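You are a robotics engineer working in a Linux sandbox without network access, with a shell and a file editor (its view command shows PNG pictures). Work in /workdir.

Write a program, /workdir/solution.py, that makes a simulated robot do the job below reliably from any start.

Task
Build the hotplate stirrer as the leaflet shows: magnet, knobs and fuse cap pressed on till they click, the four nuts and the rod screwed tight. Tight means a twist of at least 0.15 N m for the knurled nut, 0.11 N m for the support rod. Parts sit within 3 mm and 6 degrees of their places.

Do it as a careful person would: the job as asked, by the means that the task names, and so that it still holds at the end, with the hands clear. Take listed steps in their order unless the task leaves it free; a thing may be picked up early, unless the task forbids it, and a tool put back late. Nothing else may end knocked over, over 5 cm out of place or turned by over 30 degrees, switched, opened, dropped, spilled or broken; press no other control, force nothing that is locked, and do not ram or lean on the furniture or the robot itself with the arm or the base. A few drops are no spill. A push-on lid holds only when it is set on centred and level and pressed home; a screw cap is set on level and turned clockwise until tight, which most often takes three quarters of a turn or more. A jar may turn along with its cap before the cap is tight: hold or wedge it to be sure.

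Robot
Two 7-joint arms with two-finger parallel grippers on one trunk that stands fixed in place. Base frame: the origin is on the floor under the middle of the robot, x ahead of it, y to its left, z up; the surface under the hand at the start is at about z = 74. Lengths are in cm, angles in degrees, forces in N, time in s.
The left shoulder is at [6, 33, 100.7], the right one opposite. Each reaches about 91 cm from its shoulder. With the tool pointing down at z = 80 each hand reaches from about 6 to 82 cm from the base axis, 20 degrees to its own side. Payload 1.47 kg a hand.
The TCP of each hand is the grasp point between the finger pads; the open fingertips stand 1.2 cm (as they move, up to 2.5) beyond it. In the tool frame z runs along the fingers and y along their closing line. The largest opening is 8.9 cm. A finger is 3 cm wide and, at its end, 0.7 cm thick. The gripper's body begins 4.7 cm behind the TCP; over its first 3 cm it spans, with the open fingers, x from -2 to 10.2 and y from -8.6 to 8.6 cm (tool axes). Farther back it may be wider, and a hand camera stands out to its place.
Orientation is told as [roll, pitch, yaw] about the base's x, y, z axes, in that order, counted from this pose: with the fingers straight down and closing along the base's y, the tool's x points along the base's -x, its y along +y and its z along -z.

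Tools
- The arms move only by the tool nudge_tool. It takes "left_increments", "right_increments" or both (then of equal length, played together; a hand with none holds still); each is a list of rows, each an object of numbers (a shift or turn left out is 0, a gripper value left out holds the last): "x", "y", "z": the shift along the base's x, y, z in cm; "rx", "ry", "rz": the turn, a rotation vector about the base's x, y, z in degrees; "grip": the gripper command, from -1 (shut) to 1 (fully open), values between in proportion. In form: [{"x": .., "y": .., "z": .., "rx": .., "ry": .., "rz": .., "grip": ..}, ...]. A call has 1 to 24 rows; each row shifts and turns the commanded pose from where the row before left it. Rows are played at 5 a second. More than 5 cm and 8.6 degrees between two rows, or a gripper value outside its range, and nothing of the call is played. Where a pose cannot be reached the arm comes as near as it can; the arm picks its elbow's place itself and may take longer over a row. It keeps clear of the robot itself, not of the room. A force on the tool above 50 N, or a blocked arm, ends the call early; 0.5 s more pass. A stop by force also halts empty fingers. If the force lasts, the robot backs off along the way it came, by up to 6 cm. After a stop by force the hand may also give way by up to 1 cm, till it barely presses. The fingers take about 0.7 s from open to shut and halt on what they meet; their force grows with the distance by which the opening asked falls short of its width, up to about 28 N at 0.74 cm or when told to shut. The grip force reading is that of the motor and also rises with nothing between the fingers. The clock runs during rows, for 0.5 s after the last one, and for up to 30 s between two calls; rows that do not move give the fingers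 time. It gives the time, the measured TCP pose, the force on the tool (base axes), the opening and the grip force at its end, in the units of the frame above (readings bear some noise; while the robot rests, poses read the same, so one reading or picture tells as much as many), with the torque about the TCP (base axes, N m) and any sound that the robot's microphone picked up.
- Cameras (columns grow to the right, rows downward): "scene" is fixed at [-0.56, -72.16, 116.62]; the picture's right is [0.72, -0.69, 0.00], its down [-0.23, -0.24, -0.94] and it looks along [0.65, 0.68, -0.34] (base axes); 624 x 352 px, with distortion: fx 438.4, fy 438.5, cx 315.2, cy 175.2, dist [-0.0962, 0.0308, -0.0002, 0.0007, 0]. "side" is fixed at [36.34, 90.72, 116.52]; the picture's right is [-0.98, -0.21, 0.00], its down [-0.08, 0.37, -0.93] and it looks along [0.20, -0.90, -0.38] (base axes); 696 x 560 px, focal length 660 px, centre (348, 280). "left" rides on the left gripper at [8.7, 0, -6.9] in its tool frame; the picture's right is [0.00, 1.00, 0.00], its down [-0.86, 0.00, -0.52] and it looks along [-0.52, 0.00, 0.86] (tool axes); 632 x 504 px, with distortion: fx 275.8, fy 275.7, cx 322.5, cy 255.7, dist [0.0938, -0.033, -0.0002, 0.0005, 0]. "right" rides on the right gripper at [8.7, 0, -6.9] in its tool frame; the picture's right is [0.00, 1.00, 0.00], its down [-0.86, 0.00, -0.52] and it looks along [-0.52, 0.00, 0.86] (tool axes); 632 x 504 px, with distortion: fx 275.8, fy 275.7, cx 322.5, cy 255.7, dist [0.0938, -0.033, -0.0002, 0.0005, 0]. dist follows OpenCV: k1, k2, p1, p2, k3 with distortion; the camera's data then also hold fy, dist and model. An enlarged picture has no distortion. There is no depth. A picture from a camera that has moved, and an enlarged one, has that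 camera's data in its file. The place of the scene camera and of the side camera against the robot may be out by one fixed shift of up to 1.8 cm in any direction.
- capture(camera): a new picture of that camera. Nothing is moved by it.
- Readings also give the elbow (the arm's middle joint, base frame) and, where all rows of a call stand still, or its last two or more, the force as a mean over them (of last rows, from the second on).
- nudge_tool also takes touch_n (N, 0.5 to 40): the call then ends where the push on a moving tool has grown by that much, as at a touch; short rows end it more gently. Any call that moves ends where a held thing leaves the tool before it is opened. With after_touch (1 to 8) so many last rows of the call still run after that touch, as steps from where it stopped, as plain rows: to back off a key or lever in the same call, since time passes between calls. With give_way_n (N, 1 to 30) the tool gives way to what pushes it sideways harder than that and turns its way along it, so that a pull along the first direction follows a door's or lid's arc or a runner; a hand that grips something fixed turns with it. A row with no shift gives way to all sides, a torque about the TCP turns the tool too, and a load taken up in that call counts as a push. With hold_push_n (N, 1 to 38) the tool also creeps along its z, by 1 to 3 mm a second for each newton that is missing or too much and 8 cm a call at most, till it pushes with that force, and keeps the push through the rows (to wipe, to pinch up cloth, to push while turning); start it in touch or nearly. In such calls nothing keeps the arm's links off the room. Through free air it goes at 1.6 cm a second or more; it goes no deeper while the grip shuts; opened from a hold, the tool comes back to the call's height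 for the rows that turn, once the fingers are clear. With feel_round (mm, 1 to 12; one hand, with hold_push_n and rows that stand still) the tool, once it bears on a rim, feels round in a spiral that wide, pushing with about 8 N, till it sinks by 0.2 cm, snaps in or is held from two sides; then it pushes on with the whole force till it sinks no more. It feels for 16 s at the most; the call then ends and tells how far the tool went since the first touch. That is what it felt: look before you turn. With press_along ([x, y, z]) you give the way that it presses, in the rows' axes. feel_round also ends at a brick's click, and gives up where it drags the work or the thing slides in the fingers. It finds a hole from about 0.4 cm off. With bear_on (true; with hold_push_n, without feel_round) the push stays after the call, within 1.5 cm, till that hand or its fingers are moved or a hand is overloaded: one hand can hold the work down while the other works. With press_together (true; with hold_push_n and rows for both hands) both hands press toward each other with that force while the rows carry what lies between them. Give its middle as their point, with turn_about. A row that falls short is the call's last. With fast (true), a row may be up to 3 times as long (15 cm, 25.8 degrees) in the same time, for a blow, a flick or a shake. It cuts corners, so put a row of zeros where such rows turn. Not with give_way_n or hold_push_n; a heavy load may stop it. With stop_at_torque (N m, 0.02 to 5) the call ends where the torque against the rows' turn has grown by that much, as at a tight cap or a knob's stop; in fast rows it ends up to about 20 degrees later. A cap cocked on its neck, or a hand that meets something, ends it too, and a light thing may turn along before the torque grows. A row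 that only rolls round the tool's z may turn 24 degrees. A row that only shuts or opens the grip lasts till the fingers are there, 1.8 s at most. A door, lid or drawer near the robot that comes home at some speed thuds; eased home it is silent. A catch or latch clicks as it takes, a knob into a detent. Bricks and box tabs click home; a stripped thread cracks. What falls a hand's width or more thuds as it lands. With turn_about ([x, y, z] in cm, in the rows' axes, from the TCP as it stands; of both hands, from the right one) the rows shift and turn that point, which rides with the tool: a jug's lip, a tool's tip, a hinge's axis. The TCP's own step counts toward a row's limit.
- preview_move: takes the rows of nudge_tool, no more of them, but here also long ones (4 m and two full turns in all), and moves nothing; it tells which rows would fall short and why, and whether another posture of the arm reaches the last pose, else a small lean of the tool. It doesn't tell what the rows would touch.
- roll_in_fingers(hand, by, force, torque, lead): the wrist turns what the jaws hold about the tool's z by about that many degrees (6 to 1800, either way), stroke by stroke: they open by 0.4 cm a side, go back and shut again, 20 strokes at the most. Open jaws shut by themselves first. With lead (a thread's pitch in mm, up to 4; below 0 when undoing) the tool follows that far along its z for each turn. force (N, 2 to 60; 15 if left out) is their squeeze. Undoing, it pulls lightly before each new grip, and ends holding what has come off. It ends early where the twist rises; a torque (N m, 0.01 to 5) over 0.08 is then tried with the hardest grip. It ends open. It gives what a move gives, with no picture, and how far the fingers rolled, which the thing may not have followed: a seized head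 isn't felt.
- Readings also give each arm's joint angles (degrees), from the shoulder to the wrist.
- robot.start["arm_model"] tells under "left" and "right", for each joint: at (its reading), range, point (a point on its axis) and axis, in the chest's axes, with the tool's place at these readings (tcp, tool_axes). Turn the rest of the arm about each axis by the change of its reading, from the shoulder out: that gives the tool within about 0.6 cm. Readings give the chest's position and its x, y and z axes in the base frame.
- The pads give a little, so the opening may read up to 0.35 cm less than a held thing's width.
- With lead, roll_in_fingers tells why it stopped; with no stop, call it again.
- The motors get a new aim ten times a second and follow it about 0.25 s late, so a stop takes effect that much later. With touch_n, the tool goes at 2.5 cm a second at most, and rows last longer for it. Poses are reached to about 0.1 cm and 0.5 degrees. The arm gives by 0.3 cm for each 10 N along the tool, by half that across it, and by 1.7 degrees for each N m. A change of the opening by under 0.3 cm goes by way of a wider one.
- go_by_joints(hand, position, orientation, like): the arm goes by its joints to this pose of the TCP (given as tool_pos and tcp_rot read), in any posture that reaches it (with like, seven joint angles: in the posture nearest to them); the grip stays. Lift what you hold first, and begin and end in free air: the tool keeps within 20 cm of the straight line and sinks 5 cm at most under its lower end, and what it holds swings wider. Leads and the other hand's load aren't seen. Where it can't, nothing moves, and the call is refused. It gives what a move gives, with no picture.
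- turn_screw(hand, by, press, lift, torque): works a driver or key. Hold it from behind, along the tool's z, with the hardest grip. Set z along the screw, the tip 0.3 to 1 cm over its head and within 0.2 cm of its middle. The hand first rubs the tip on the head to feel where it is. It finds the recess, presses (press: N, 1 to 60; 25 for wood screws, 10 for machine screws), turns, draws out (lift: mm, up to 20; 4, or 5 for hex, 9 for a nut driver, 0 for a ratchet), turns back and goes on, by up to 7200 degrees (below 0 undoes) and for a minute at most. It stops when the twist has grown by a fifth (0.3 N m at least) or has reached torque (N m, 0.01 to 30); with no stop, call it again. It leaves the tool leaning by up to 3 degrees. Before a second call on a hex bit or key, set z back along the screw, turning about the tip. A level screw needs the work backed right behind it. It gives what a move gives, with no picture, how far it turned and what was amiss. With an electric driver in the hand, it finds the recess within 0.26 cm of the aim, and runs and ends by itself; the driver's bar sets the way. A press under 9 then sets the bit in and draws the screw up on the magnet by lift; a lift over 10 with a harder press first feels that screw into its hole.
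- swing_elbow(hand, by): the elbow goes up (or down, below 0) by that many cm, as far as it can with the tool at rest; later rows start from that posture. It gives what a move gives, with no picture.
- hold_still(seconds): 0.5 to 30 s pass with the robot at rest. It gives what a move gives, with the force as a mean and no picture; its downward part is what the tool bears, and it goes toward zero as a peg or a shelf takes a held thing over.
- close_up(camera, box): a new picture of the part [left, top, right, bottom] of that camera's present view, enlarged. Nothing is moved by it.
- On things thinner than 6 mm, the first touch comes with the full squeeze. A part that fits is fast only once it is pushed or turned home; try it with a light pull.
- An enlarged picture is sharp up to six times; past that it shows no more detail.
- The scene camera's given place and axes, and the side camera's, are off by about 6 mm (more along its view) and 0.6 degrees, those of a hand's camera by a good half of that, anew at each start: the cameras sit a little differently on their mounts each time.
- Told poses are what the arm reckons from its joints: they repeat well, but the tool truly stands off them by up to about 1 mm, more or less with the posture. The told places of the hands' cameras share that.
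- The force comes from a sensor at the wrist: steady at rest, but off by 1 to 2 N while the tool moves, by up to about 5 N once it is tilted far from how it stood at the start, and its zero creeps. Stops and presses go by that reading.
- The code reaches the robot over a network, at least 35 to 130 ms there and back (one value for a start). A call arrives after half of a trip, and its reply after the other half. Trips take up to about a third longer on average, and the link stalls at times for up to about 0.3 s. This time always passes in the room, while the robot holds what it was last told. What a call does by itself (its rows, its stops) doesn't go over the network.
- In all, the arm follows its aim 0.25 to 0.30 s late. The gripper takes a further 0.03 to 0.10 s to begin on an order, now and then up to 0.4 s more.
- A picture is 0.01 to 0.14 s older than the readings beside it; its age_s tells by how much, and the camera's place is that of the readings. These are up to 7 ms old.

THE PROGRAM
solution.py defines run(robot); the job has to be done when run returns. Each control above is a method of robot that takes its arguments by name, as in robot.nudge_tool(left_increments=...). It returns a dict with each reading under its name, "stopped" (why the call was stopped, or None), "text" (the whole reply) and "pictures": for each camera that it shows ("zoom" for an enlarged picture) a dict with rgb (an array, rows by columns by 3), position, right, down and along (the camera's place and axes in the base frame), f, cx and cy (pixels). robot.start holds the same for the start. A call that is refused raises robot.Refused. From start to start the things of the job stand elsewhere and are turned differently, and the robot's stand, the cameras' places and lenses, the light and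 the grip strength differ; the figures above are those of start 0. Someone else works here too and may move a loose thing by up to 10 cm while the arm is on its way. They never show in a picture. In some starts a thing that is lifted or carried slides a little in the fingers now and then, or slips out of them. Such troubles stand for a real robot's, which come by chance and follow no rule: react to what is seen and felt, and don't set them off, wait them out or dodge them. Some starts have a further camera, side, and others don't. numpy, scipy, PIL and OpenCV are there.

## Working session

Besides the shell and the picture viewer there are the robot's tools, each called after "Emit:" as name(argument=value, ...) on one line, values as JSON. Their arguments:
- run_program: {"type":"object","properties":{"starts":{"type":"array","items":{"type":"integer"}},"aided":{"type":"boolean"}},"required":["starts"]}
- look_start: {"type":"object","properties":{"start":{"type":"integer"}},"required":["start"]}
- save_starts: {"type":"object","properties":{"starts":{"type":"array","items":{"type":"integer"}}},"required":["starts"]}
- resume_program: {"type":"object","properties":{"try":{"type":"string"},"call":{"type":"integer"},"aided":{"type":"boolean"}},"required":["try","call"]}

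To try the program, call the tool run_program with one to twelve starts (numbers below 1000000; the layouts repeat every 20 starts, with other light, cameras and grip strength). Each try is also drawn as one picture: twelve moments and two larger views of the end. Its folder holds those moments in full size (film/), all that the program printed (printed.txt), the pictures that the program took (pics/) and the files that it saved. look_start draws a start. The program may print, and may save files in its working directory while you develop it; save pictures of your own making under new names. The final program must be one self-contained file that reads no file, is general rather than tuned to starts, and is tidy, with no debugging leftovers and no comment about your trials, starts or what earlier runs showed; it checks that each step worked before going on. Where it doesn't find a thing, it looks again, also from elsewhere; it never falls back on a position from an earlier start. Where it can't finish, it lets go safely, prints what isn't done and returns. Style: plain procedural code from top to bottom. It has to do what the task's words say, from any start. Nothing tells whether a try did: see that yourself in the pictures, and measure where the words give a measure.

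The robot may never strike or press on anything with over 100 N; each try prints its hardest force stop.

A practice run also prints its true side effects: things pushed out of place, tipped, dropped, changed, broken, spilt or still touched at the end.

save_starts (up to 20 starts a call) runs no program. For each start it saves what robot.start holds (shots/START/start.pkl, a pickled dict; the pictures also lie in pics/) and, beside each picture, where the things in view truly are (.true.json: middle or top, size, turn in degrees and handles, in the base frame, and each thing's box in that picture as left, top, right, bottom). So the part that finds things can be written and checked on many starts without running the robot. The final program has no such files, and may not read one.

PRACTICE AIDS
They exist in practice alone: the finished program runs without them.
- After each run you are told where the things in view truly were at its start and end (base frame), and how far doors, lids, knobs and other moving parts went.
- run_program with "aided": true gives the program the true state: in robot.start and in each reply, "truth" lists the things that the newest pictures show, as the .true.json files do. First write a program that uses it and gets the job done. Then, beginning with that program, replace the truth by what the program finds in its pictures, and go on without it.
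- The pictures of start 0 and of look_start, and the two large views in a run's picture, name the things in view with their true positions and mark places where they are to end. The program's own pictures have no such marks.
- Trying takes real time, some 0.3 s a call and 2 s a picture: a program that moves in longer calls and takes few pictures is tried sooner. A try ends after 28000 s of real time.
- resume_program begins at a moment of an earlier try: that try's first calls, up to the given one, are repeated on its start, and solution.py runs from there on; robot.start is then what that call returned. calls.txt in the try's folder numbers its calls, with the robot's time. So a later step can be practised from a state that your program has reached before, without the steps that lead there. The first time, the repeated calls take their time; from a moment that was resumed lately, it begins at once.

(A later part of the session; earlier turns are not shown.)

```bash
cd /workdir; cat src/30_find.py
```

```text
# ---------------------------------------------------------------- finding things in pictures

# The ranges of L, a and b that a colour has once the light is evened out.
COLOURS = {
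    'table': ((45, -4, 8), (80, 4, 17)), 'mat': ((36, -4, -9), (62, 3, -1.5)), 'paper': ((48, -6, -1), (100, 3, 7.5)),
    'white': ((72, -6, -3), (100, 4, 10.5)), 'black': ((0, -4, -7), (32, 5, 5)), 'red': ((15, 24, 5), (70, 90, 42)),
    'blue': ((10, -10, -90), (70, 40, -24)), 'gold': ((20, -9, 19), (100, 18, 90)), 'green': ((15, -90, 7), (70, -16, 60)),
    'teal': ((3, -25, -7), (60, -4.5, 6)), 'bright': ((69, -6, 1), (100, 4, 11))}

# For each kind: its colour, how high over the table that lies, and the ranges of its patch's narrow and wide side.
PATCHES = {
    'housing': ('teal', 3.5, (13, 26), (20, 38)),
    'board': ('green', 1.2, (4, 7.5), (9, 15.5)), 'panel': ('white', 1.2, (6, 9.5), (11, 17.5)),
    'magnet': ('black', 1.1, (4.1, 5.8), (4.3, 7)),
    'red knob': ('red', 1.3, (2.2, 4), (2.7, 6)), 'blue knob': ('blue', 1.3, (2.2, 4), (2.7, 6)),
    'nut': ('gold', 0.9, (1.1, 2.9), (1.8, 4)), 'cap': ('black', 1.3, (1.7, 3.1), (1.9, 5)),
    'spacer': ('bright', 1.8, (0.8, 2.3), (1.1, 4.2))}

# Where the other things belong on their mat.
ON_MAT = {'top': (8.5, -8.5, 2.2), 'shield': (-8.5, 8.5, 2.2), 'heater': (8.5, 8.5, 2.2), 'rod': (-5.8, -12.5, MAT),
          'fuse': (-4.0, -4.5, MAT)}

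# The smallest turn about its z after which a thing is the same again; 0 for round things.
SYMMETRY = {'housing': 360, 'board': 360, 'panel': 360, 'shield': 90, 'heater': 90, 'top': 90}
REVERSIBLE = ('spacer', 'nut')
HOLLOW = ('cap', 'red knob', 'blue knob')

CHART = np.stack(np.meshgrid(np.arange(10, 120, 0.5), np.arange(-85, 85, 0.5), TABLE + 0.3, indexing='ij'), -1)[:, :, 0]


def tip_reach(width):
    """How far the fingertips stand beyond the TCP at an opening."""
    return np.sqrt(5.5 ** 2 - (width / 2 - 0.89) ** 2) - 2.96


def finger_shape(width):
    """Both fingers in the tool frame, with the edges that the hand's camera sees."""
    tip, lines, blocks = tip_reach(width), [], []
    for side in (-1, 1):
        y = lambda beyond: side * (width / 2 + beyond)
        lines += [(1.567, y(0.7), tip - 0.15, 1.567, y(0.7), tip - 1.0), (1.567, y(0.25), tip, 1.567, y(0.55), tip),
                  (1.1, y(0), tip + 0.12, -1.1, y(0), tip + 0.12), (-1.474, y(0), tip - 0.5, -1.474, y(0), tip - 3.4),
                  (0.76, y(1.4), tip - 1.5, 0.76, y(1.4), tip - 3.0)]
        for half, thick, start, end in ((1.55, 0.7, 3.6, 0), (0.8, 1.4, 4.5, 1.0), (1.0, 2.5, 5.5, 3.4)):
            blocks.append((-half, half, *sorted((y(0), y(thick))), tip - start, tip - end))
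        blocks.append((-1.3, 1.3, *sorted((side * 1.0, side * (4.5 + 0.4 * width))), -6.5, tip - 5.0))
    return dict(step=0.1, rough=0.02, lines=lines, blocks=blocks)


def camera_error(view, width):
    """How a hand's camera sits off its told place, from a view of the fingers given in the tool frame."""
    shape = dict(finger_shape(width), blocks=[])
    guesses = scan(view, shape, [pose_of([0, 0, z]) for z in np.arange(-1.2, 1.25, 0.1)], 1.3, 0.06)
    fits = [fit([view], shape, guess, [0.4, 0.4, 0.4, 0.3, 0.3, 0.3], 0.08) for guess in best_of(guesses, 4)]
    seen, support = max(fits, key=lambda result: result[1])
    # The pads' visible edges lie a little behind the ends of the fingers.
    true_camera = shifted(np.linalg.inv(seen) @ view['camera'], [0.05, 0, -0.28])
    return np.linalg.inv(view['camera']) @ true_camera, support


def table_tint(views):
    """The table's colour in one camera, scaled to a green of 1."""
    pixels = np.concatenate([cv2.blur(view['rgb'], (5, 5))[::4, ::4].reshape(-1, 3) for view in views]).astype(float)
    warmth = (pixels[:, 0] - pixels[:, 2]) / (pixels.sum(1) + 1)
    pale = (pixels.min(1) > 60) & (warmth < 0.17)
    warm = pixels[pale & (warmth > np.percentile(warmth[pale], 85))]
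    return np.median(warm / warm[:, 1:2], 0).astype(np.float32)


def sort_colours(view, tint):
    """Adds to a view the mask of each colour, and the mask of all that the hand does not cover."""
    rows, columns = view['rgb'].shape[:2]
    grid = np.stack(np.meshgrid(np.arange(2, columns, 4), np.arange(2, rows, 4)), -1)
    ground = on_level(view, grid, TABLE).reshape(-1, 3)
    covered = behind(*view['hidden_by'][0], ground, view['camera'][:3, 3], 0.25).reshape(grid.shape[:2])
    view['open'] = cv2.resize(np.uint8(~covered), (columns, rows), interpolation=cv2.INTER_NEAREST)
    rgb = cv2.GaussianBlur(view['rgb'].astype(np.float32), (0, 0), 0.7) / tint
    ratios, green = rgb[..., ::2] / (rgb[..., 1:2] + 0.5), rgb[..., 1]
    table = (np.abs(ratios - 1).max(2) < 0.035) * (green > 60) * view['open']
    mat = (np.abs(ratios - [0.89, 1.21]).max(2) < 0.035) * (green > 45) * view['open'] * 0.1
    sums = np.dstack([green * (table + mat / 0.74) + 0.015, table + mat + 0.0001]).astype(np.float32)
    sums = cv2.resize(cv2.GaussianBlur(cv2.resize(sums, (40, 32), interpolation=cv2.INTER_AREA), (0, 0), 4), (columns, rows))
    even = rgb * (sums[..., 1] / sums[..., 0])[..., None] * np.float32([170, 160, 140]) / 255
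    lab = cv2.cvtColor(np.clip(even, 0, 1), cv2.COLOR_RGB2Lab)
    view['masks'] = {name: ((lab >= low) & (lab <= high)).all(2) * view['open'] for name, (low, high) in COLOURS.items()}
    view['warmth'] = lab[..., 2]
    view['masks']['bright'] &= lab[..., 0] > cv2.medianBlur(np.uint8(lab[..., 0]), 31) + 7


def patches_of(view, kind):
    """The middle of each patch in a view that has the colour and the size of a kind."""
    colour, height, narrow, wide = PATCHES[kind]
    size = 9 if kind == 'housing' else 3
    mask = cv2.morphologyEx(view['masks'][colour], cv2.MORPH_CLOSE, np.ones((size, size), np.uint8))
    cv2.drawContours(mask, cv2.findContours(mask, cv2.RETR_EXTERNAL, cv2.CHAIN_APPROX_NONE)[0], -1, 1, -1)
    mask = cv2.morphologyEx(mask, cv2.MORPH_OPEN, np.ones((5, 5) if narrow[0] > 1.5 else (3, 3), np.uint8))
    found = []
    for contour in cv2.findContours(mask, cv2.RETR_EXTERNAL, cv2.CHAIN_APPROX_NONE)[0]:
        points = on_level(view, contour[:, 0], TABLE + height)[:, :2].astype(np.float32)
        (x, y), (a, b), angle = cv2.minAreaRect(points)
        sized = narrow[0] < min(a, b) < narrow[1] and wide[0] < max(a, b) < wide[1]
        if sized and cv2.contourArea(points) > 0.45 * a * b and gap((x, y), view['camera'][:3, 3]) < 60:
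            found.append(np.array([x, y, TABLE + height]))
    return found


def motors_in(view):
    """The middle of each place in a view that has the motor's outline, with brass in the centre."""
    places = CHART[::12, ::12].reshape(-1, 3)
    places = places[in_picture(view, project(view, places)[0], -20) & (gap(places.T, view['camera'][:3, 3]) < 55)]
    spots = [[0, 0, 3.1]] + [1.4 * direction(way) + [0, 0, 3.0] for way in range(0, 360, 45)]
    found = []
    for pose in best_of(scan(view, SHAPES['motor'], [pose_of(place) for place in places], 3.1, 0.2), 10):
        warmth = sample(cv2.blur(view['warmth'], (3, 3)), project(view, carry(pose, spots))[0][None])[0]
        if warmth[0] > np.median(warmth[1:]) + 3 and np.median(warmth[1:]) < 4:
            found.append(middle_of('motor', pose))
    return found


def chart_of(views):
    """For table, mat and paper: in what share of the views each cell of the chart has that colour."""
    sums = 0
    for view in views:
        pixels = project(view, CHART)[0]
        layers = np.dstack([view['masks'][name] for name in ('table', 'mat', 'paper')] + [view['open']])
        sums = sums + sample(layers.astype(np.float32), pixels) * in_picture(view, pixels)[..., None]
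    return dict(zip(('table', 'mat', 'paper'), np.moveaxis(sums[..., :3] / np.maximum(sums[..., 3:], 0.5), 2, 0)))


def best_rectangle(chart, colour, depth, width, allowed):
    """The pose at which a rectangle of a colour stands out best from the table, and how well (0 to 1)."""
    best = (None, 0.0)
    for yaw in range(-20, 21, 2):
        cells = local(flat_pose(0, 0, 0, yaw), np.stack(np.meshgrid(*[np.arange(-26, 26.1, 0.5)] * 2, 0, indexing='ij'), -1))
        outside = (np.abs(cells[:, :, 0, :2]) - [depth / 2, width / 2]).max(2)
        kernel = -np.sign(outside) * (np.abs(outside) < 2)
        scores = cv2.filter2D(chart[colour] - chart['table'], -1, kernel / np.abs(kernel).sum(), borderType=cv2.BORDER_CONSTANT)
        cell = np.unravel_index((scores * allowed).argmax(), scores.shape)
        if scores[cell] > best[1]:
            best = (flat_pose(*CHART[cell][:2], TABLE, yaw), scores[cell])
    return best


def stances(kind):
    """The ways in which a loose thing may be turned."""
    if kind in SYMMETRY:
        return [turn([0, 0, yaw]) for yaw in (range(-60, 61, 4) if kind == 'housing' else range(0, SYMMETRY[kind], 4))]
    steepest = 0 if kind in ('fuse', 'rod') else 36 if kind in ('motor', 'magnet') else 90
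    return [turn([0, 0, way]) @ turn([0, tilt, 0]) for tilt in range(0, steepest + 1, 18)
            for way in np.linspace(0, 360, max(1, int(20 * np.sin(np.radians(tilt)))), endpoint=False)]


def measure(views, kind, middle, span):
    """The pose of a thing whose middle lies within a span of the given point, and the share of its edges found."""
    shape = SHAPES[kind]
    step = max(0.6 * shape['step'], span / 15)
    guesses = [centred(kind, middle, axes) for axes in stances(kind)]
    guesses = best_of(scan_together(views, shape, guesses, span, step), 4)
    stands = kind in ('housing', 'fuse', 'rod')
    if not stands:
        tips = [np.eye(3)] + [turn(7 * direction(way)) for way in range(0, 360, 60)]
        guesses = [centred(kind, middle_of(kind, guess), tip @ guess[:3, :3]) for guess in guesses for tip in tips]
        guesses = best_of(scan_together(views, shape, guesses, 0.8, max(0.08, 0.5 * shape['step'])), 4)
    slack = [0.7, 0.7, 0.7, 0.2, 0.2, 4] if stands else [0.7, 0.7, 0.7, 10, 10, 10]
    fits = [fit(views, shape, guess, slack, 1.3 * step) for guess in guesses]
    pose, support = max(fits, key=lambda result: result[1])
    if tilt_of(pose) < 25:
        level = centred(kind, middle_of(kind, pose), turn([0, 0, heading(pose[:3, 0])]))
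        level, level_support = fit(views, shape, level, [0.3, 0.3, 0.3, 0.01, 0.01, 2], 0.1 if tilt_of(pose) < 1.5 else 0.25)
        if tilt_of(pose) < (1.5 if kind in SYMMETRY else 4) or level_support > support - 0.05:
            return level, level_support
    return pose, support


def end_for_end(kind, pose):
    return centred(kind, middle_of(kind, pose), pose[:3, :3] @ turn([180, 0, 0]))


def right_way_round(views, kind, pose):
    """The pose of a hollow thing with its closed end as its top; the open end has a dark middle."""
    radius, height = BOUNDS[kind][[1, 5]]
    ends = [pose, end_for_end(kind, pose)]
    eyes = [(local(end, view['camera'][:3, 3]) - [0, 0, height], view, index) for view in views for index, end in enumerate(ends)]
    _, view, index = max(eyes, key=lambda eye: eye[0][2] / np.linalg.norm(eye[0]))
    circles = [[size * direction(way) + [0, 0, height] for way in range(0, 360, 15)] for size in (0.15, 0.85 * radius)]
    middle, rim = np.median(sample(view['lab'], project(view, carry(ends[index], circles))[0])[..., 0], 1)
    return ends[index if middle > 0.55 * rim else 1 - index]


def covered(things, view, point, margin=0.15):
    """Whether a known thing other than a mat stands at a point, or in front of it."""
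    eye = view['camera'][:3, 3]
    beyond = point + (point - eye) * 0.9 / np.linalg.norm(point - eye)
    return any(behind(dict(blocks=[BOUNDS[thing['kind']]]) if thing['kind'] in SYMMETRY else SHAPES[thing['kind']],
                      thing['pose'], [beyond], eye, margin)[0] for thing in things if not thing['kind'].endswith('mat'))


def showing(views, point, count):
    """The few views that show a point largest."""
    def size(view):
        pixel, scale = project(view, point)
        shown = in_picture(view, pixel, 2 * scale) and view['open'][int(pixel[1]), int(pixel[0])]
        return -scale * shown
    return [view for view in sorted(views, key=size)[:count] if size(view) < 0]


def hints_of(view, kind, things):
    """The points in a view at which the middle of a thing of a kind may lie."""
    if kind in PATCHES:
        hints = patches_of(view, kind)
    elif kind in ON_MAT:
        mats = [thing['pose'] for thing in things if thing['kind'] == 'plates mat']
        hints = [middle_of(kind, mat @ pose_of(ON_MAT[kind])) for mat in mats]
    else:
        hints = motors_in(view)
    return [hint for hint in hints if kind in ON_MAT or not covered(things, view, hint)]


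def sightings(views, kind, things):
    """The poses at which things of a kind seem to be, apart from the known things; the likeliest first."""
    radius = BOUNDS[kind][1]
    groups = []
    for view in views:
        for hint in hints_of(view, kind, things):
            group = next((group for group in groups if gap(group[0][1], hint) < radius + 0.8), None)
            if group is None:
                groups.append(group := [])
            group.append((project(view, hint)[1] ** 2, hint))
    results = []
    for group in groups:
        weights, hints = zip(*group)
        middle = np.average(hints, 0, weights)
        seen_in = showing(views, middle, 3)
        if not seen_in:
            continue
        if radius > 2 or kind == 'rod':
            pose, merit = measure(seen_in, kind, middle, 3.0 if kind == 'housing' else 1.5)
        else:
            pose = centred(kind, middle, np.eye(3))
            merit = min(1.0, sum(weights) / sum(project(view, middle)[1] ** 2 for view in seen_in)) + 0.01 * len(hints)
        if merit > 0.3 and pose[2, 3] > TABLE - 1.2:
            results.append((merit, pose))
    return sorted(results, key=lambda result: -result[0])


def find_furniture(views, chart):
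    """The mats, the trays and the leaflet, as far as the views show them."""
    x, y = CHART[..., 0], CHART[..., 1]
    papered = cv2.blur(chart['paper'], (71, 19)) > 0.6
    things = []
    for kind, colour, depth, width, allowed in (
            ('plates mat', 'mat', 33, 33, (x > 35) & (y > 5)), ('parts mat', 'mat', 33, 33, (x > 35) & (y < -5)),
            ('tray', 'mat', 42.6, 14, (x > 55) & (y > 35)), ('tray', 'mat', 42.6, 14, (x > 55) & (y < -35)),
            ('leaflet', 'paper', 12, 42, (x > 60) & (x < 104) & (np.abs(y) < 25) & papered)):
        pose, contrast = best_rectangle(chart, colour, depth, width, allowed)
        if contrast > 0.2:
            pose = pose @ pose_of([-depth / 2 if kind == 'leaflet' else 0, 0, 0])
            things.append(dict(kind=kind, pose=fit(views, SHAPES[kind], pose, [1.5, 1.5, 0.01, 0.01, 0.01, 3], 1.0)[0]))
    return things
```

```bash
cd /workdir; grep -h -E "(inspect|seen_home) #[0-9]+ top|TROUBLE" runs/025_start1{40,42,46,47,54,56}/trace.txt | cut -c1-200
```

```text
[219 390 939] inspect #29 top [62.25 21.37 77.43] yaw 86.9 tilt 0.0 support 1.00 moved [-0.03  0.01  0.03] TRUE [62.2, 21.4, 77.4] -3 T0
[249 460 1138] seen_home #32 top [50.17  1.29 82.99] yaw 2.1 tilt 2.5 support 0.76 moved [ 0.05 -0.04  0.39] TRUE [50.2, 0.5, 82.9] 2 T5
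[253 465 1149] inspect #33 top [50.16  0.41 82.99] yaw 2.0 tilt 4.4 support 1.00 moved [ 0.04 -0.92  0.39] TRUE [50.2, 0.5, 82.9] 2 T5
[253 465 1149] TROUBLE in build_in RuntimeError('the top is not in its seat')
[259 473 1161] inspect #34 top [50.17  0.39 82.96] yaw 2.1 tilt 4.4 support 1.00 moved [ 0.01 -0.02 -0.03] TRUE [50.2, 0.5, 82.9] 2 T5
[281 522 1308] seen_home #36 top [50.12  1.34 82.56] yaw 0.7 tilt 1.6 support 0.45 moved [-0.    0.01 -0.04] TRUE [50.0, 0.7, 82.9] 1 T5
[285 527 1319] inspect #37 top [50.05  0.59 82.59] yaw 1.2 tilt 6.5 support 0.66 moved [-0.07 -0.74 -0.01] TRUE [50.0, 0.7, 82.9] 1 T5
[285 527 1319] TROUBLE in build_in RuntimeError('the top is not in its seat')
[291 536 1332] inspect #38 top [49.98  0.63 82.94] yaw 1.0 tilt 4.8 support 1.00 moved [-0.07  0.04  0.36] TRUE [50.0, 0.7, 82.9] 1 T5
[300 560 1371] TROUBLE in build_in RuntimeError('the fingers met something at the top plate')
[306 568 1383] inspect #39 top [49.99  0.61 82.99] yaw 1.1 tilt 4.5 support 1.00 moved [ 0.01 -0.02  0.05] TRUE [50.0, 0.7, 82.9] 1 T5
[326 614 1539] seen_home #41 top [50.08  1.3  82.66] yaw 1.7 tilt 1.7 support 0.73 moved [-0.04 -0.02  0.06] TRUE [50.1, 0.7, 82.9] 1 T5
[190 322 856] inspect #30 top [66.78 23.66 77.32] yaw 1.4 tilt 0.0 support 0.86 moved [0.05 0.03 0.05] TRUE [66.9, 23.8, 77.4] 2 T0
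[219 386 1069] seen_home #33 top [52.66  1.07 82.67] yaw -2.3 tilt 0.7 support 0.46 moved [0.   0.03 0.07] TRUE [52.5, -0.1, 82.9] -1 T5
[223 391 1084] inspect #34 top [52.46 -0.16 82.84] yaw -1.6 tilt 4.6 support 0.96 moved [-0.2  -1.19  0.24] TRUE [52.5, -0.1, 82.9] -1 T5
[223 391 1084] TROUBLE in build_in RuntimeError('the top is not in its seat')
[229 398 1101] inspect #35 top [52.43 -0.17 82.85] yaw 88.4 tilt 4.5 support 1.00 moved [-0.03 -0.02  0.01] TRUE [52.5, -0.1, 82.9] -1 T5
[238 420 1144] TROUBLE in build_in RuntimeError('the fingers met something at the top plate')
[244 427 1158] inspect #36 top [52.49 -0.17 82.81] yaw 88.3 tilt 5.1 support 0.87 moved [ 0.06  0.   -0.04] TRUE [52.5, -0.1, 82.9] -2 T5
[256 449 1205] TROUBLE in build_in RuntimeError('the fingers met something at the top plate')
[262 456 1218] inspect #37 top [52.5  -0.17 82.79] yaw -1.7 tilt 4.9 support 0.94 moved [ 0.01  0.   -0.02] TRUE [52.5, -0.1, 82.9] -2 T5
[270 476 1254] TROUBLE in build_in RuntimeError('the fingers met something at the top plate')
[276 483 1267] inspect #38 top [52.48 -0.19 82.79] yaw -1.7 tilt 4.8 support 0.92 moved [-0.02 -0.02 -0.  ] TRUE [52.5, -0.1, 82.9] -2 T5
[284 502 1303] TROUBLE in build_in RuntimeError('the fingers met something at the top plate')
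[290 510 1316] inspect #39 top [52.47 -0.17 82.82] yaw -1.8 tilt 4.9 support 0.86 moved [-0.01  0.01  0.04] TRUE [52.5, -0.1, 82.9] -2 T5
[311 554 1458] seen_home #41 top [52.68  0.97 82.7 ] yaw -2.3 tilt 0.9 support 0.56 moved [ 0.02 -0.07  0.1 ] TRUE [52.5, 0.0, 82.9] -1 T5
[235 436 1050] inspect #30 top [70.29 28.27 77.38] yaw 1.7 tilt 0.0 support 1.00 moved [0.08 0.   0.02] TRUE [70.3, 28.3, 77.4] 2 T0
[266 508 1248] seen_home #33 top [53.13  6.34 83.  ] yaw -1.6 tilt 2.1 support 0.69 moved [-0.04 -0.04  0.4 ] TRUE [53.1, 5.3, 82.9] -2 T5
[270 513 1258] inspect #34 top [53.08  5.24 82.9 ] yaw 88.1 tilt 4.4 support 0.90 moved [-0.1  -1.13  0.3 ] TRUE [53.1, 5.3, 82.9] -2 T5
[270 513 1258] TROUBLE in build_in RuntimeError('the top is not in its seat')
[276 520 1271] inspect #35 top [53.08  5.25 82.89] yaw 88.1 tilt 4.6 support 1.00 moved [ 0.    0.01 -0.01] TRUE [53.1, 5.3, 82.9] -2 T5
[296 567 1413] seen_home #37 top [53.24  6.4  82.91] yaw -2.5 tilt 0.7 support 0.74 moved [0.07 0.02 0.31] TRUE [53.0, 5.8, 82.9] -2 T4
[300 572 1424] inspect #38 top [52.95  5.82 82.92] yaw 87.6 tilt 4.4 support 0.99 moved [-0.23 -0.55  0.32] TRUE [53.0, 5.8, 82.9] -2 T4
[300 572 1424] TROUBLE in build_in RuntimeError('the top is not in its seat')
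[306 580 1439] inspect #39 top [52.98  5.82 82.93] yaw 87.6 tilt 4.4 support 1.00 moved [0.03 0.   0.01] TRUE [53.0, 5.8, 82.9] -2 T4
[315 604 1476] TROUBLE in build_in RuntimeError('the fingers met something at the top plate')
[321 611 1488] inspect #40 top [52.97  5.8  82.92] yaw 87.6 tilt 4.8 support 0.98 moved [-0.01 -0.02 -0.01] TRUE [53.0, 5.8, 82.9] -2 T4
[343 659 1637] seen_home #42 top [53.2   6.37 82.82] yaw -1.4 tilt 0.5 support 0.81 moved [ 0.02 -0.    0.22] TRUE [53.2, 6.0, 82.9] -2 T4
[178 342 856] TROUBLE in build_in RuntimeError('the fingers missed the spacer')
[188 355 885] TROUBLE in build_in RuntimeError('the spacer cannot be taken where it is')
[194 364 904] TROUBLE in build_in RuntimeError('the spacer cannot be taken where it is')
[334 615 1392] inspect #40 top [71.26 12.15 77.32] yaw 1.6 tilt 0.0 support 1.00 moved [ 0.08  0.02 -0.14] TRUE [71.4, 12.2, 77.4] 2 T0
[361 685 1561] seen_home #43 top [ 56.84 -10.84  83.03] yaw 1.6 tilt 2.2 support 0.49 moved [-0.07  0.03  0.43] TRUE [56.0, -12.0, 83.3] 1 T8
[367 699 1587] inspect #44 top [ 55.97 -11.85  83.37] yaw 0.3 tilt 8.0 support 0.94 moved [-0.94 -0.98  0.78] TRUE [56.0, -12.0, 83.3] 1 T8
[367 699 1587] TROUBLE in build_in RuntimeError('the top is not in its seat')
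[373 706 1603] inspect #45 top [ 56.02 -11.85  83.32] yaw 90.8 tilt 7.2 support 0.98 moved [ 0.05 -0.   -0.06] TRUE [56.0, -12.0, 83.3] 1 T8
[399 762 1758] seen_home #47 top [ 56.86 -10.89  82.92] yaw 2.2 tilt 0.7 support 0.75 moved [-0.05 -0.02  0.32] TRUE [56.9, -11.3, 82.9] 2 T4
[405 776 1783] inspect #48 top [ 56.88 -11.13  82.97] yaw 2.0 tilt 4.5 support 0.99 moved [-0.03 -0.26  0.37] TRUE [56.9, -11.3, 82.9] 2 T4
[405 776 1783] TROUBLE in build_in RuntimeError('the top is not in its seat')
[411 783 1796] inspect #49 top [ 56.89 -11.17  82.95] yaw 2.0 tilt 4.5 support 0.98 moved [ 0.   -0.03 -0.02] TRUE [56.9, -11.3, 82.9] 2 T4
[435 836 1944] seen_home #51 top [ 56.91 -10.91  82.72] yaw 1.6 tilt 0.8 support 1.00 moved [ 0.   -0.04  0.12] TRUE [57.0, -11.0, 82.7] 2 T0
[205 375 903] inspect #28 top [63.29 16.2  77.3 ] yaw 89.8 tilt 0.0 support 0.69 moved [-0.02 -0.13  0.16] TRUE [63.5, 16.5, 77.4] 0 T0
[236 445 1108] seen_home #31 top [51.62 -3.82 82.65] yaw -1.2 tilt 2.7 support 0.49 moved [ 0.   -0.13  0.05] TRUE [51.6, -4.2, 82.9] -1 T5
[240 449 1119] inspect #32 top [51.55 -4.45 82.86] yaw 89.1 tilt 4.2 support 0.80 moved [-0.07 -0.76  0.26] TRUE [51.6, -4.2, 82.9] -1 T5
[240 449 1120] TROUBLE in build_in RuntimeError('the top is not in its seat')
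[246 457 1133] inspect #33 top [51.68 -4.45 81.74] yaw 88.9 tilt 6.7 support 0.53 moved [ 0.14  0.   -1.13] TRUE [51.6, -4.2, 82.9] -1 T5
[246 457 1136] TROUBLE in build_in RuntimeError('the hands have no room at the top plate')
[252 468 1153] inspect #34 top [51.01 -4.78 80.93] yaw -0.7 tilt 7.6 support 0.76 moved [-0.67 -0.33 -0.8 ] TRUE [51.6, -4.2, 82.9] -1 T5
[252 468 1155] TROUBLE in build_in RuntimeError('the hands have no room at the top plate')
[258 478 1170] inspect #35 top [52.46 -4.32 78.41] yaw 89.3 tilt 4.4 support 0.50 moved [ 1.46  0.46 -2.52] TRUE [51.6, -4.2, 82.9] -1 T5
[258 478 1173] TROUBLE in build_in RuntimeError('the hands have no room at the top plate')
[264 489 1189] inspect #36 top [51.47 -5.62 80.7 ] yaw 4.5 tilt 7.5 support 0.41 moved [-1.   -1.29  2.28] TRUE [51.6, -4.2, 82.9] -1 T5
[283 525 1240] inspect #37 top [60.88 17.69 79.6 ] yaw 0.4 tilt 6.7 support 0.31 moved [ 0.95  0.24 -0.46] TRUE [51.6, -4.2, 82.9] -1 T5
[321 606 1344] inspect #38 top [64.37 15.08 73.61] yaw 89.5 tilt 0.0 support 0.52 moved [ 1.65 -1.7  -3.95] TRUE [51.6, -4.2, 82.9] -1 T5
[343 658 1413] inspect #39 top [64.66 15.03 73.23] yaw -0.1 tilt 0.0 support 0.58 moved [-0.15 -0.08 -2.47] TRUE [51.6, -4.2, 82.9] -1 T5
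[343 658 1413] TROUBLE in build_in LookupError('no top was found')
[197 366 986] inspect #34 top [68.52 21.56 77.32] yaw -0.1 tilt 0.0 support 1.00 moved [0.08 0.08 0.02] TRUE [68.5, 21.5, 77.4] 0 T0
[226 429 1191] seen_home #37 top [53.88  0.87 83.01] yaw 2.5 tilt 0.6 support 0.88 moved [-0.05 -0.01  0.41] TRUE [53.9, 0.2, 82.9] 2 T5
[230 434 1203] inspect #38 top [53.88  0.14 83.24] yaw 92.1 tilt 0.0 support 0.74 moved [-0.06 -0.74  0.64] TRUE [53.9, 0.2, 82.9] 2 T5
[230 434 1203] TROUBLE in build_in RuntimeError('the top is not in its seat')
[236 441 1218] inspect #39 top [53.91  0.19 82.87] yaw 2.2 tilt 4.3 support 1.00 moved [ 0.03  0.05 -0.37] TRUE [53.9, 0.2, 82.9] 2 T5
[260 490 1380] seen_home #41 top [53.91  0.85 82.83] yaw 2.5 tilt 1.5 support 0.70 moved [-0.02 -0.03  0.23] TRUE [53.9, -0.1, 82.9] 2 T5
```

```bash
cd /workdir; ls runs/025_start154/fits | grep top; python3 -c "
import cv2,numpy as np,glob
ims=[cv2.imread(glob.glob('runs/025_start154/fits/%03d_*.jpg'%k)[0]) for k in (28,32,33,34)]
cv2.imwrite('tmp/v.png',np.vstack(ims))"; cat src/20_fit.py
```

```text
028_inspect_top.jpg
030_lower_plate_top.jpg
031_seen_home_top.jpg
032_inspect_top.jpg
033_inspect_top.jpg
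034_inspect_top.jpg
035_inspect_top.jpg
036_inspect_top.jpg
037_inspect_top.jpg
038_inspect_top.jpg
039_inspect_top.jpg

# ---------------------------------------------------------------- poses

def turn(vector):
    """Rotation matrix of a rotation vector."""
    return Rotation.from_rotvec(np.array(vector, float), degrees=True).as_matrix()


def turn_vector(matrix):
    return Rotation.from_matrix(matrix).as_rotvec(degrees=True)


def pose_of(position, axes=np.eye(3)):
    pose = np.eye(4)
    pose[:3, :3], pose[:3, 3] = axes, position
    return pose


def flat_pose(x, y, z, yaw=0.0):
    return pose_of([x, y, z], turn([0, 0, yaw]))


def shifted(pose, shift):
    return pose_of(pose[:3, 3] + shift, pose[:3, :3])


def carry(pose, points):
    """Points given in the frame of a pose, in the base frame."""
    return np.asarray(points, float) @ pose[:3, :3].T + pose[:3, 3]


def local(pose, points):
    """Points of the base frame, in the frame of a pose."""
    return (np.asarray(points, float) - pose[:3, 3]) @ pose[:3, :3]


def heading(vector):
    return np.degrees(np.arctan2(vector[1], vector[0]))


def direction(angle):
    return np.array([np.cos(np.radians(angle)), np.sin(np.radians(angle)), 0.0])


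def tilt_of(pose):
    return np.degrees(np.arccos(np.clip(pose[2, 2], -1, 1)))


def wrapped(angle, period=360.0):
    return (angle + period / 2) % period - period / 2


def gap(a, b):
    """Distance of two points, seen from above."""
    return np.hypot(a[0] - b[0], a[1] - b[1])


def middle_of(kind, pose):
    return carry(pose, [0, 0, BOUNDS[kind][5] / 2])


def centred(kind, middle, axes):
    """The pose of a thing with these axes whose middle is at the given point."""
    return pose_of(middle - axes[:, 2] * BOUNDS[kind][5] / 2, axes)


def upright_along(axis):
    """Axes with z along the given one and y level."""
    return turn([0, 0, heading(axis)]) @ turn([0, np.degrees(np.arccos(np.clip(axis[2], -1, 1))), 0])


# ---------------------------------------------------------------- fitting shapes to pictures

def make_view(picture, mount_error=np.eye(4)):
    """A picture with its camera's pose, corrected by how the camera really sits."""
    told = pose_of(picture['position'], np.column_stack([picture['right'], picture['down'], picture['along']]))
    told[:3, :3] = Rotation.from_matrix(told[:3, :3]).as_matrix()
    rgb = np.asarray(picture['rgb'], np.uint8)
    lab = cv2.cvtColor(rgb.astype(np.float32) / 255, cv2.COLOR_RGB2Lab) * np.float32([1, 1.3, 1.3])
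    return dict(camera=told @ mount_error, f=picture['f'], centre=np.array([picture['cx'], picture['cy']]),
                rgb=rgb, lab=cv2.GaussianBlur(lab, (0, 0), 1.0), hidden_by=[])


def project(view, points):
    """Pixels of points, and the pixels that a cm spans there."""
    seen = local(view['camera'], points)
    scale = view['f'] / np.maximum(seen[..., 2], 1.0)
    return seen[..., :2] * scale[..., None] + view['centre'], scale


def on_level(view, pixels, z):
    """Where the rays through pixels meet the level z."""
    flat = (np.asarray(pixels, float) - view['centre']) / view['f']
    rays = np.concatenate([flat, np.ones_like(flat[..., :1])], -1) @ view['camera'][:3, :3].T
    eye = view['camera'][:3, 3]
    return eye + rays * ((z - eye[2]) / np.minimum(rays[..., 2:], -1e-3))


def sample(image, pixels):
    """Image values at a two-dimensional array of pixels."""
    return cv2.remap(image, pixels.astype(np.float32), None, cv2.INTER_LINEAR, borderMode=cv2.BORDER_REPLICATE)


def in_picture(view, pixels, border=3):
    rows, columns = view['rgb'].shape[:2]
    return ((pixels > border) & (pixels < [columns - 1 - border, rows - 1 - border])).all(-1)


def behind(shape, pose, points, eye, margin):
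    """Which points the solids of a shape, grown by a margin, hide from the eye."""
    start = local(pose, points)
    ray = local(pose, eye) - start + 1e-9
    length = np.linalg.norm(ray, axis=1)
    hidden = np.zeros(len(start), bool)
    for x0, x1, y0, y1, z0, z1 in shape.get('blocks', ()):
        a = (np.array([x0, y0, z0]) - margin - start) / ray
        b = (np.array([x1, y1, z1]) + margin - start) / ray
        enter = np.maximum(np.minimum(a, b).max(1), 0.3 / length)
        hidden |= enter < np.minimum(np.maximum(a, b).min(1), 1)
    for x, y, radius, z0, z1 in shape.get('posts', ()):
        off = start[:, :2] - [x, y]
        square = (ray[:, :2] ** 2).sum(1)
        middle = -(off * ray[:, :2]).sum(1) / square
        half = np.sqrt(np.maximum(middle ** 2 - ((off ** 2).sum(1) - (radius + margin) ** 2) / square, 0))
        a, b = (z0 - margin - start[:, 2]) / ray[:, 2], (z1 + margin - start[:, 2]) / ray[:, 2]
        enter = np.maximum(np.maximum(middle - half, np.minimum(a, b)), 0.3 / length)
        hidden |= enter < np.minimum(np.minimum(middle + half, np.maximum(a, b)), 1)
    return hidden


def outline(shape, eye):
    """Points and tangents along all the edges of a shape, for an eye given in the shape's frame."""
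    step = shape['step']
    lines = [(np.array(line[:3], float), np.array(line[3:], float)) for line in shape.get('lines', ())]
    points, tangents = [], []
    for x, y, radius, z in shape.get('rings', ()):
        angle = np.linspace(0, 2 * np.pi, max(16, int(6.3 * radius / step)), endpoint=False)
        points.append(np.column_stack([x + radius * np.cos(angle), y + radius * np.sin(angle), 0 * angle + z]))
        tangents.append(np.column_stack([-np.sin(angle), np.cos(angle), 0 * angle]))
    for x0, x1, y0, y1, z, corner in shape.get('frames', ()):
        lines += [(np.array([x0 + corner, y, z]), np.array([x1 - corner, y, z])) for y in (y0, y1)]
        lines += [(np.array([x, y0 + corner, z]), np.array([x, y1 - corner, z])) for x in (x0, x1)]
    for x, y, radius, z0, z1 in shape.get('posts', ()):
        toward = eye[:2] - [x, y]
        spread = np.degrees(np.arccos(min(1.0, radius / (np.hypot(*toward) + 1e-6))))
        for side in (-1, 1):
            foot = np.array([x, y, 0]) + radius * direction(heading(toward) + side * spread)
            lines.append((foot + [0, 0, z0], foot + [0, 0, z1]))
    for a, b in lines:
        count = max(3, int(np.linalg.norm(b - a) / step))
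        points.append(a + np.outer((np.arange(count) + 0.5) / count, b - a))
        tangents.append(np.tile((b - a) / np.linalg.norm(b - a), (count, 1)))
    return np.concatenate(points), np.concatenate(tangents)


def visible_edges(view, shape, pose):
    """The edge points of a shape that a view can show, in the base frame, with their normals in the picture."""
    eye = view['camera'][:3, 3]
    points, tangents = outline(shape, local(pose, eye))
    points, tangents = carry(pose, points), tangents @ pose[:3, :3].T
    pixels = project(view, points)[0]
    shown = in_picture(view, pixels) & ~behind(shape, pose, points, eye, -0.03)
    for other, other_pose in view['hidden_by']:
        shown &= ~behind(other, other_pose, points, eye, 0.1)
    along = project(view, points + 0.01 * tangents)[0] - pixels
    normals = along[:, ::-1] * [1, -1] / (np.linalg.norm(along, axis=1, keepdims=True) + 1e-12)
    return points[shown], normals[shown], shown


def nearest_edges(view, points, normals, reach):
    """For each point, how far along its normal the likeliest edge lies (cm), and how clear that edge is (0 to 1)."""
    pixels, scale = project(view, points)
    half = int(np.clip(2 * reach * np.median(scale), 3, 60))
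    steps = np.arange(-half - 1, half + 2)
    line = pixels[:, None] + steps[:, None] * normals[:, None]
    across = 1.5 * normals[:, None, ::-1] * [1, -1]
    profile = (sample(view['lab'], line - across) + sample(view['lab'], line) + sample(view['lab'], line + across)) / 3
    slope = np.linalg.norm(profile[:, 2:] - profile[:, :-2], axis=2) / 2
    before, here, after = slope[:, :-2], slope[:, 1:-1], slope[:, 2:]
    nearness = np.exp(-0.5 * (steps[2:-2] / np.maximum(reach * scale, 1.5)[:, None]) ** 2)
    merit = np.where((here >= before) & (here > after), here / (here + 1.5) * nearness, 0)
    pick = np.arange(len(points)), merit.argmax(1)
    bend = np.maximum(2 * here[pick] - before[pick] - after[pick], 1e-6)
    offset = steps[2:-2][pick[1]] + np.clip((after[pick] - before[pick]) / (2 * bend), -0.5, 0.5)
    clear = np.clip((here[pick] - 0.25) / 0.6, 0, 1) * (merit[pick] > 0)
    return offset / scale, clear


def edge_pulls(view, shape, pose, reach):
    """The edge points that a view shows; along what, how far and how surely it pulls each; and which lie on an edge."""
    points, normals, _ = visible_edges(view, shape, pose)
    if len(points) < 6:
        return np.zeros((0, 3)), np.zeros((0, 3)), np.zeros(0), np.zeros(0), np.zeros(0)
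    offset, clear = nearest_edges(view, points, normals, reach)
    seen = local(view['camera'], points)
    push = np.column_stack([normals, -(normals * seen[:, :2]).sum(1) / seen[:, 2]]) @ view['camera'][:3, :3].T
    grain = max(shape['rough'], 0.8 / np.median(project(view, points)[1]))
    weight = clear / (1 + (offset / max(reach, grain)) ** 2) ** 2 / (1.5 * grain) ** 2
    return points, push, offset, weight, clear * (np.abs(offset) < 1.3 * grain)


def fit(views, shape, guess, slack, reach=0.3, axes=np.eye(3)):
    """Moves a shape onto the edges in the views. Gives its pose, and the share of its edges that were found.

    slack tells how far the pose may be off the guess: three shifts and three turns, along the given axes.
    """
    pose = guess.copy()
    frame = np.kron(np.eye(2), axes.T)
    stiffness = frame.T @ np.diag(1 / np.r_[slack[:3], np.radians(slack[3:])] ** 2) @ frame
    for width in np.r_[np.geomspace(reach, shape['rough'], 7), [shape['rough']] * 2]:
        strain = np.r_[pose[:3, 3] - guess[:3, 3], np.radians(turn_vector(pose[:3, :3] @ guess[:3, :3].T))]
        points, push, offset, weight, found = map(np.concatenate, zip(*[edge_pulls(view, shape, pose, width) for view in views]))
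        rows = np.column_stack([push, np.cross(points - pose[:3, 3], push)])
        step = np.linalg.solve(stiffness + rows.T @ (rows * weight[:, None]), rows.T @ (weight * offset) - stiffness @ strain)
        pose = pose_of(pose[:3, 3] + step[:3], turn(np.degrees(step[3:])) @ pose[:3, :3])
    return pose, (np.mean(found) if len(found) >= 15 else 0.0)


def fit_with_camera(views, shape, pose, certainty):
    """Fits a level shape of known height together with the camera's seat on its hand, which the views then take on.

    certainty is the inverse of the seat's covariance in the tool frame. Gives the pose and the new certainty.
    """
    strain = np.zeros(6)
    for width in np.geomspace(0.3, shape['rough'], 6):
        matrix, vector = np.eye(9), np.r_[-certainty @ strain, 0, 0, 0]
        matrix[:6, :6] = certainty
        for view in views:
            points, push, offset, weight, _ = edge_pulls(view, shape, pose, width)
            inner, against = local(view['tool'], points), -push @ view['tool'][:3, :3]
            rows = np.column_stack([against, np.cross(inner, against), push[:, :2], np.cross(points - pose[:3, 3], push)[:, 2]])
            weight = weight * 15 / max(len(points), 15)
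            matrix, vector = matrix + rows.T @ (rows * weight[:, None]), vector + rows.T @ (weight * offset)
        step = np.linalg.solve(matrix, vector)
        strain += step[:6]
        pose = pose_of(pose[:3, 3] + [step[6], step[7], 0], turn([0, 0, np.degrees(step[8])]) @ pose[:3, :3])
        for view in views:
            view['camera'] = view['tool'] @ pose_of(step[:3], turn(np.degrees(step[3:6]))) @ np.linalg.solve(view['tool'], view['camera'])
    return pose, np.linalg.inv(np.linalg.inv(matrix)[:6, :6])


def edge_field(view, blur):
    """The direction of the edges at each pixel, as a doubled angle, smeared over some pixels."""
    lab = cv2.GaussianBlur(view['lab'], (0, 0), max(0.5, blur / 3))
    dx, dy = cv2.Sobel(lab, -1, 1, 0, scale=0.125), cv2.Sobel(lab, -1, 0, 1, scale=0.125)
    xx, yy, xy = (dx * dx).sum(2), (dy * dy).sum(2), (dx * dy).sum(2)
    field = np.dstack([xx - yy, 2 * xy]) / (xx + yy + 0.5)[..., None]
    return cv2.GaussianBlur(field, (0, 0), blur)


def scan(view, shape, guesses, span, step):
    """Slides each guess over a level grid; gives the best place of each as (score, pose)."""
    scale = project(view, guesses[0][:3, 3])[1]
    field = edge_field(view, max(0.7, 0.5 * step * scale))
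    ticks = np.arange(-span, span + step / 2, step)
    shifts = np.array([[x, y, 0] for x in ticks for y in ticks])
    results = []
    for guess in guesses:
        points, normals, _ = visible_edges(view, shape, guess)
        if len(points) < 10:
            results.append((0.0, guess))
            continue
        few = slice(None, None, 1 + len(points) // 200)
        points, normals = points[few], normals[few]
        pixels = project(view, points + shifts[:, None])[0]
        doubled = np.column_stack([normals[:, 0] ** 2 - normals[:, 1] ** 2, 2 * normals[:, 0] * normals[:, 1]])
        scores = ((sample(field, pixels) * doubled).sum(2) * in_picture(view, pixels)).mean(1)
        results.append((scores.max(), shifted(guess, shifts[scores.argmax()])))
    return results


def best_of(results, count):
    """The poses of the best few (score, pose) pairs."""
    return [pose for _, pose in sorted(results, key=lambda result: -result[0])[:count]]


def scan_together(views, shape, guesses, span, step):
    """Scans every view, and sets each guess where the rays to its best places meet."""
    middle = np.array([0, 0, bounds_of(shape)[5] / 2])
    results = []
    for guess, found in zip(guesses, zip(*[scan(view, shape, guesses, span, step) for view in views])):
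        matrix = np.diag([0, 0, 0.002])
        vector = matrix @ carry(guess, middle)
        for view, (_, pose) in zip(views, found):
            ray = carry(pose, middle) - view['camera'][:3, 3]
            across = np.eye(3) - np.outer(ray, ray) / (ray @ ray)
            matrix, vector = matrix + across, vector + across @ carry(pose, middle)
        shift = np.linalg.solve(matrix, vector) - carry(guess, middle)
        results.append((np.mean([score for score, _ in found]), shifted(guess, shift)))
    return results
```

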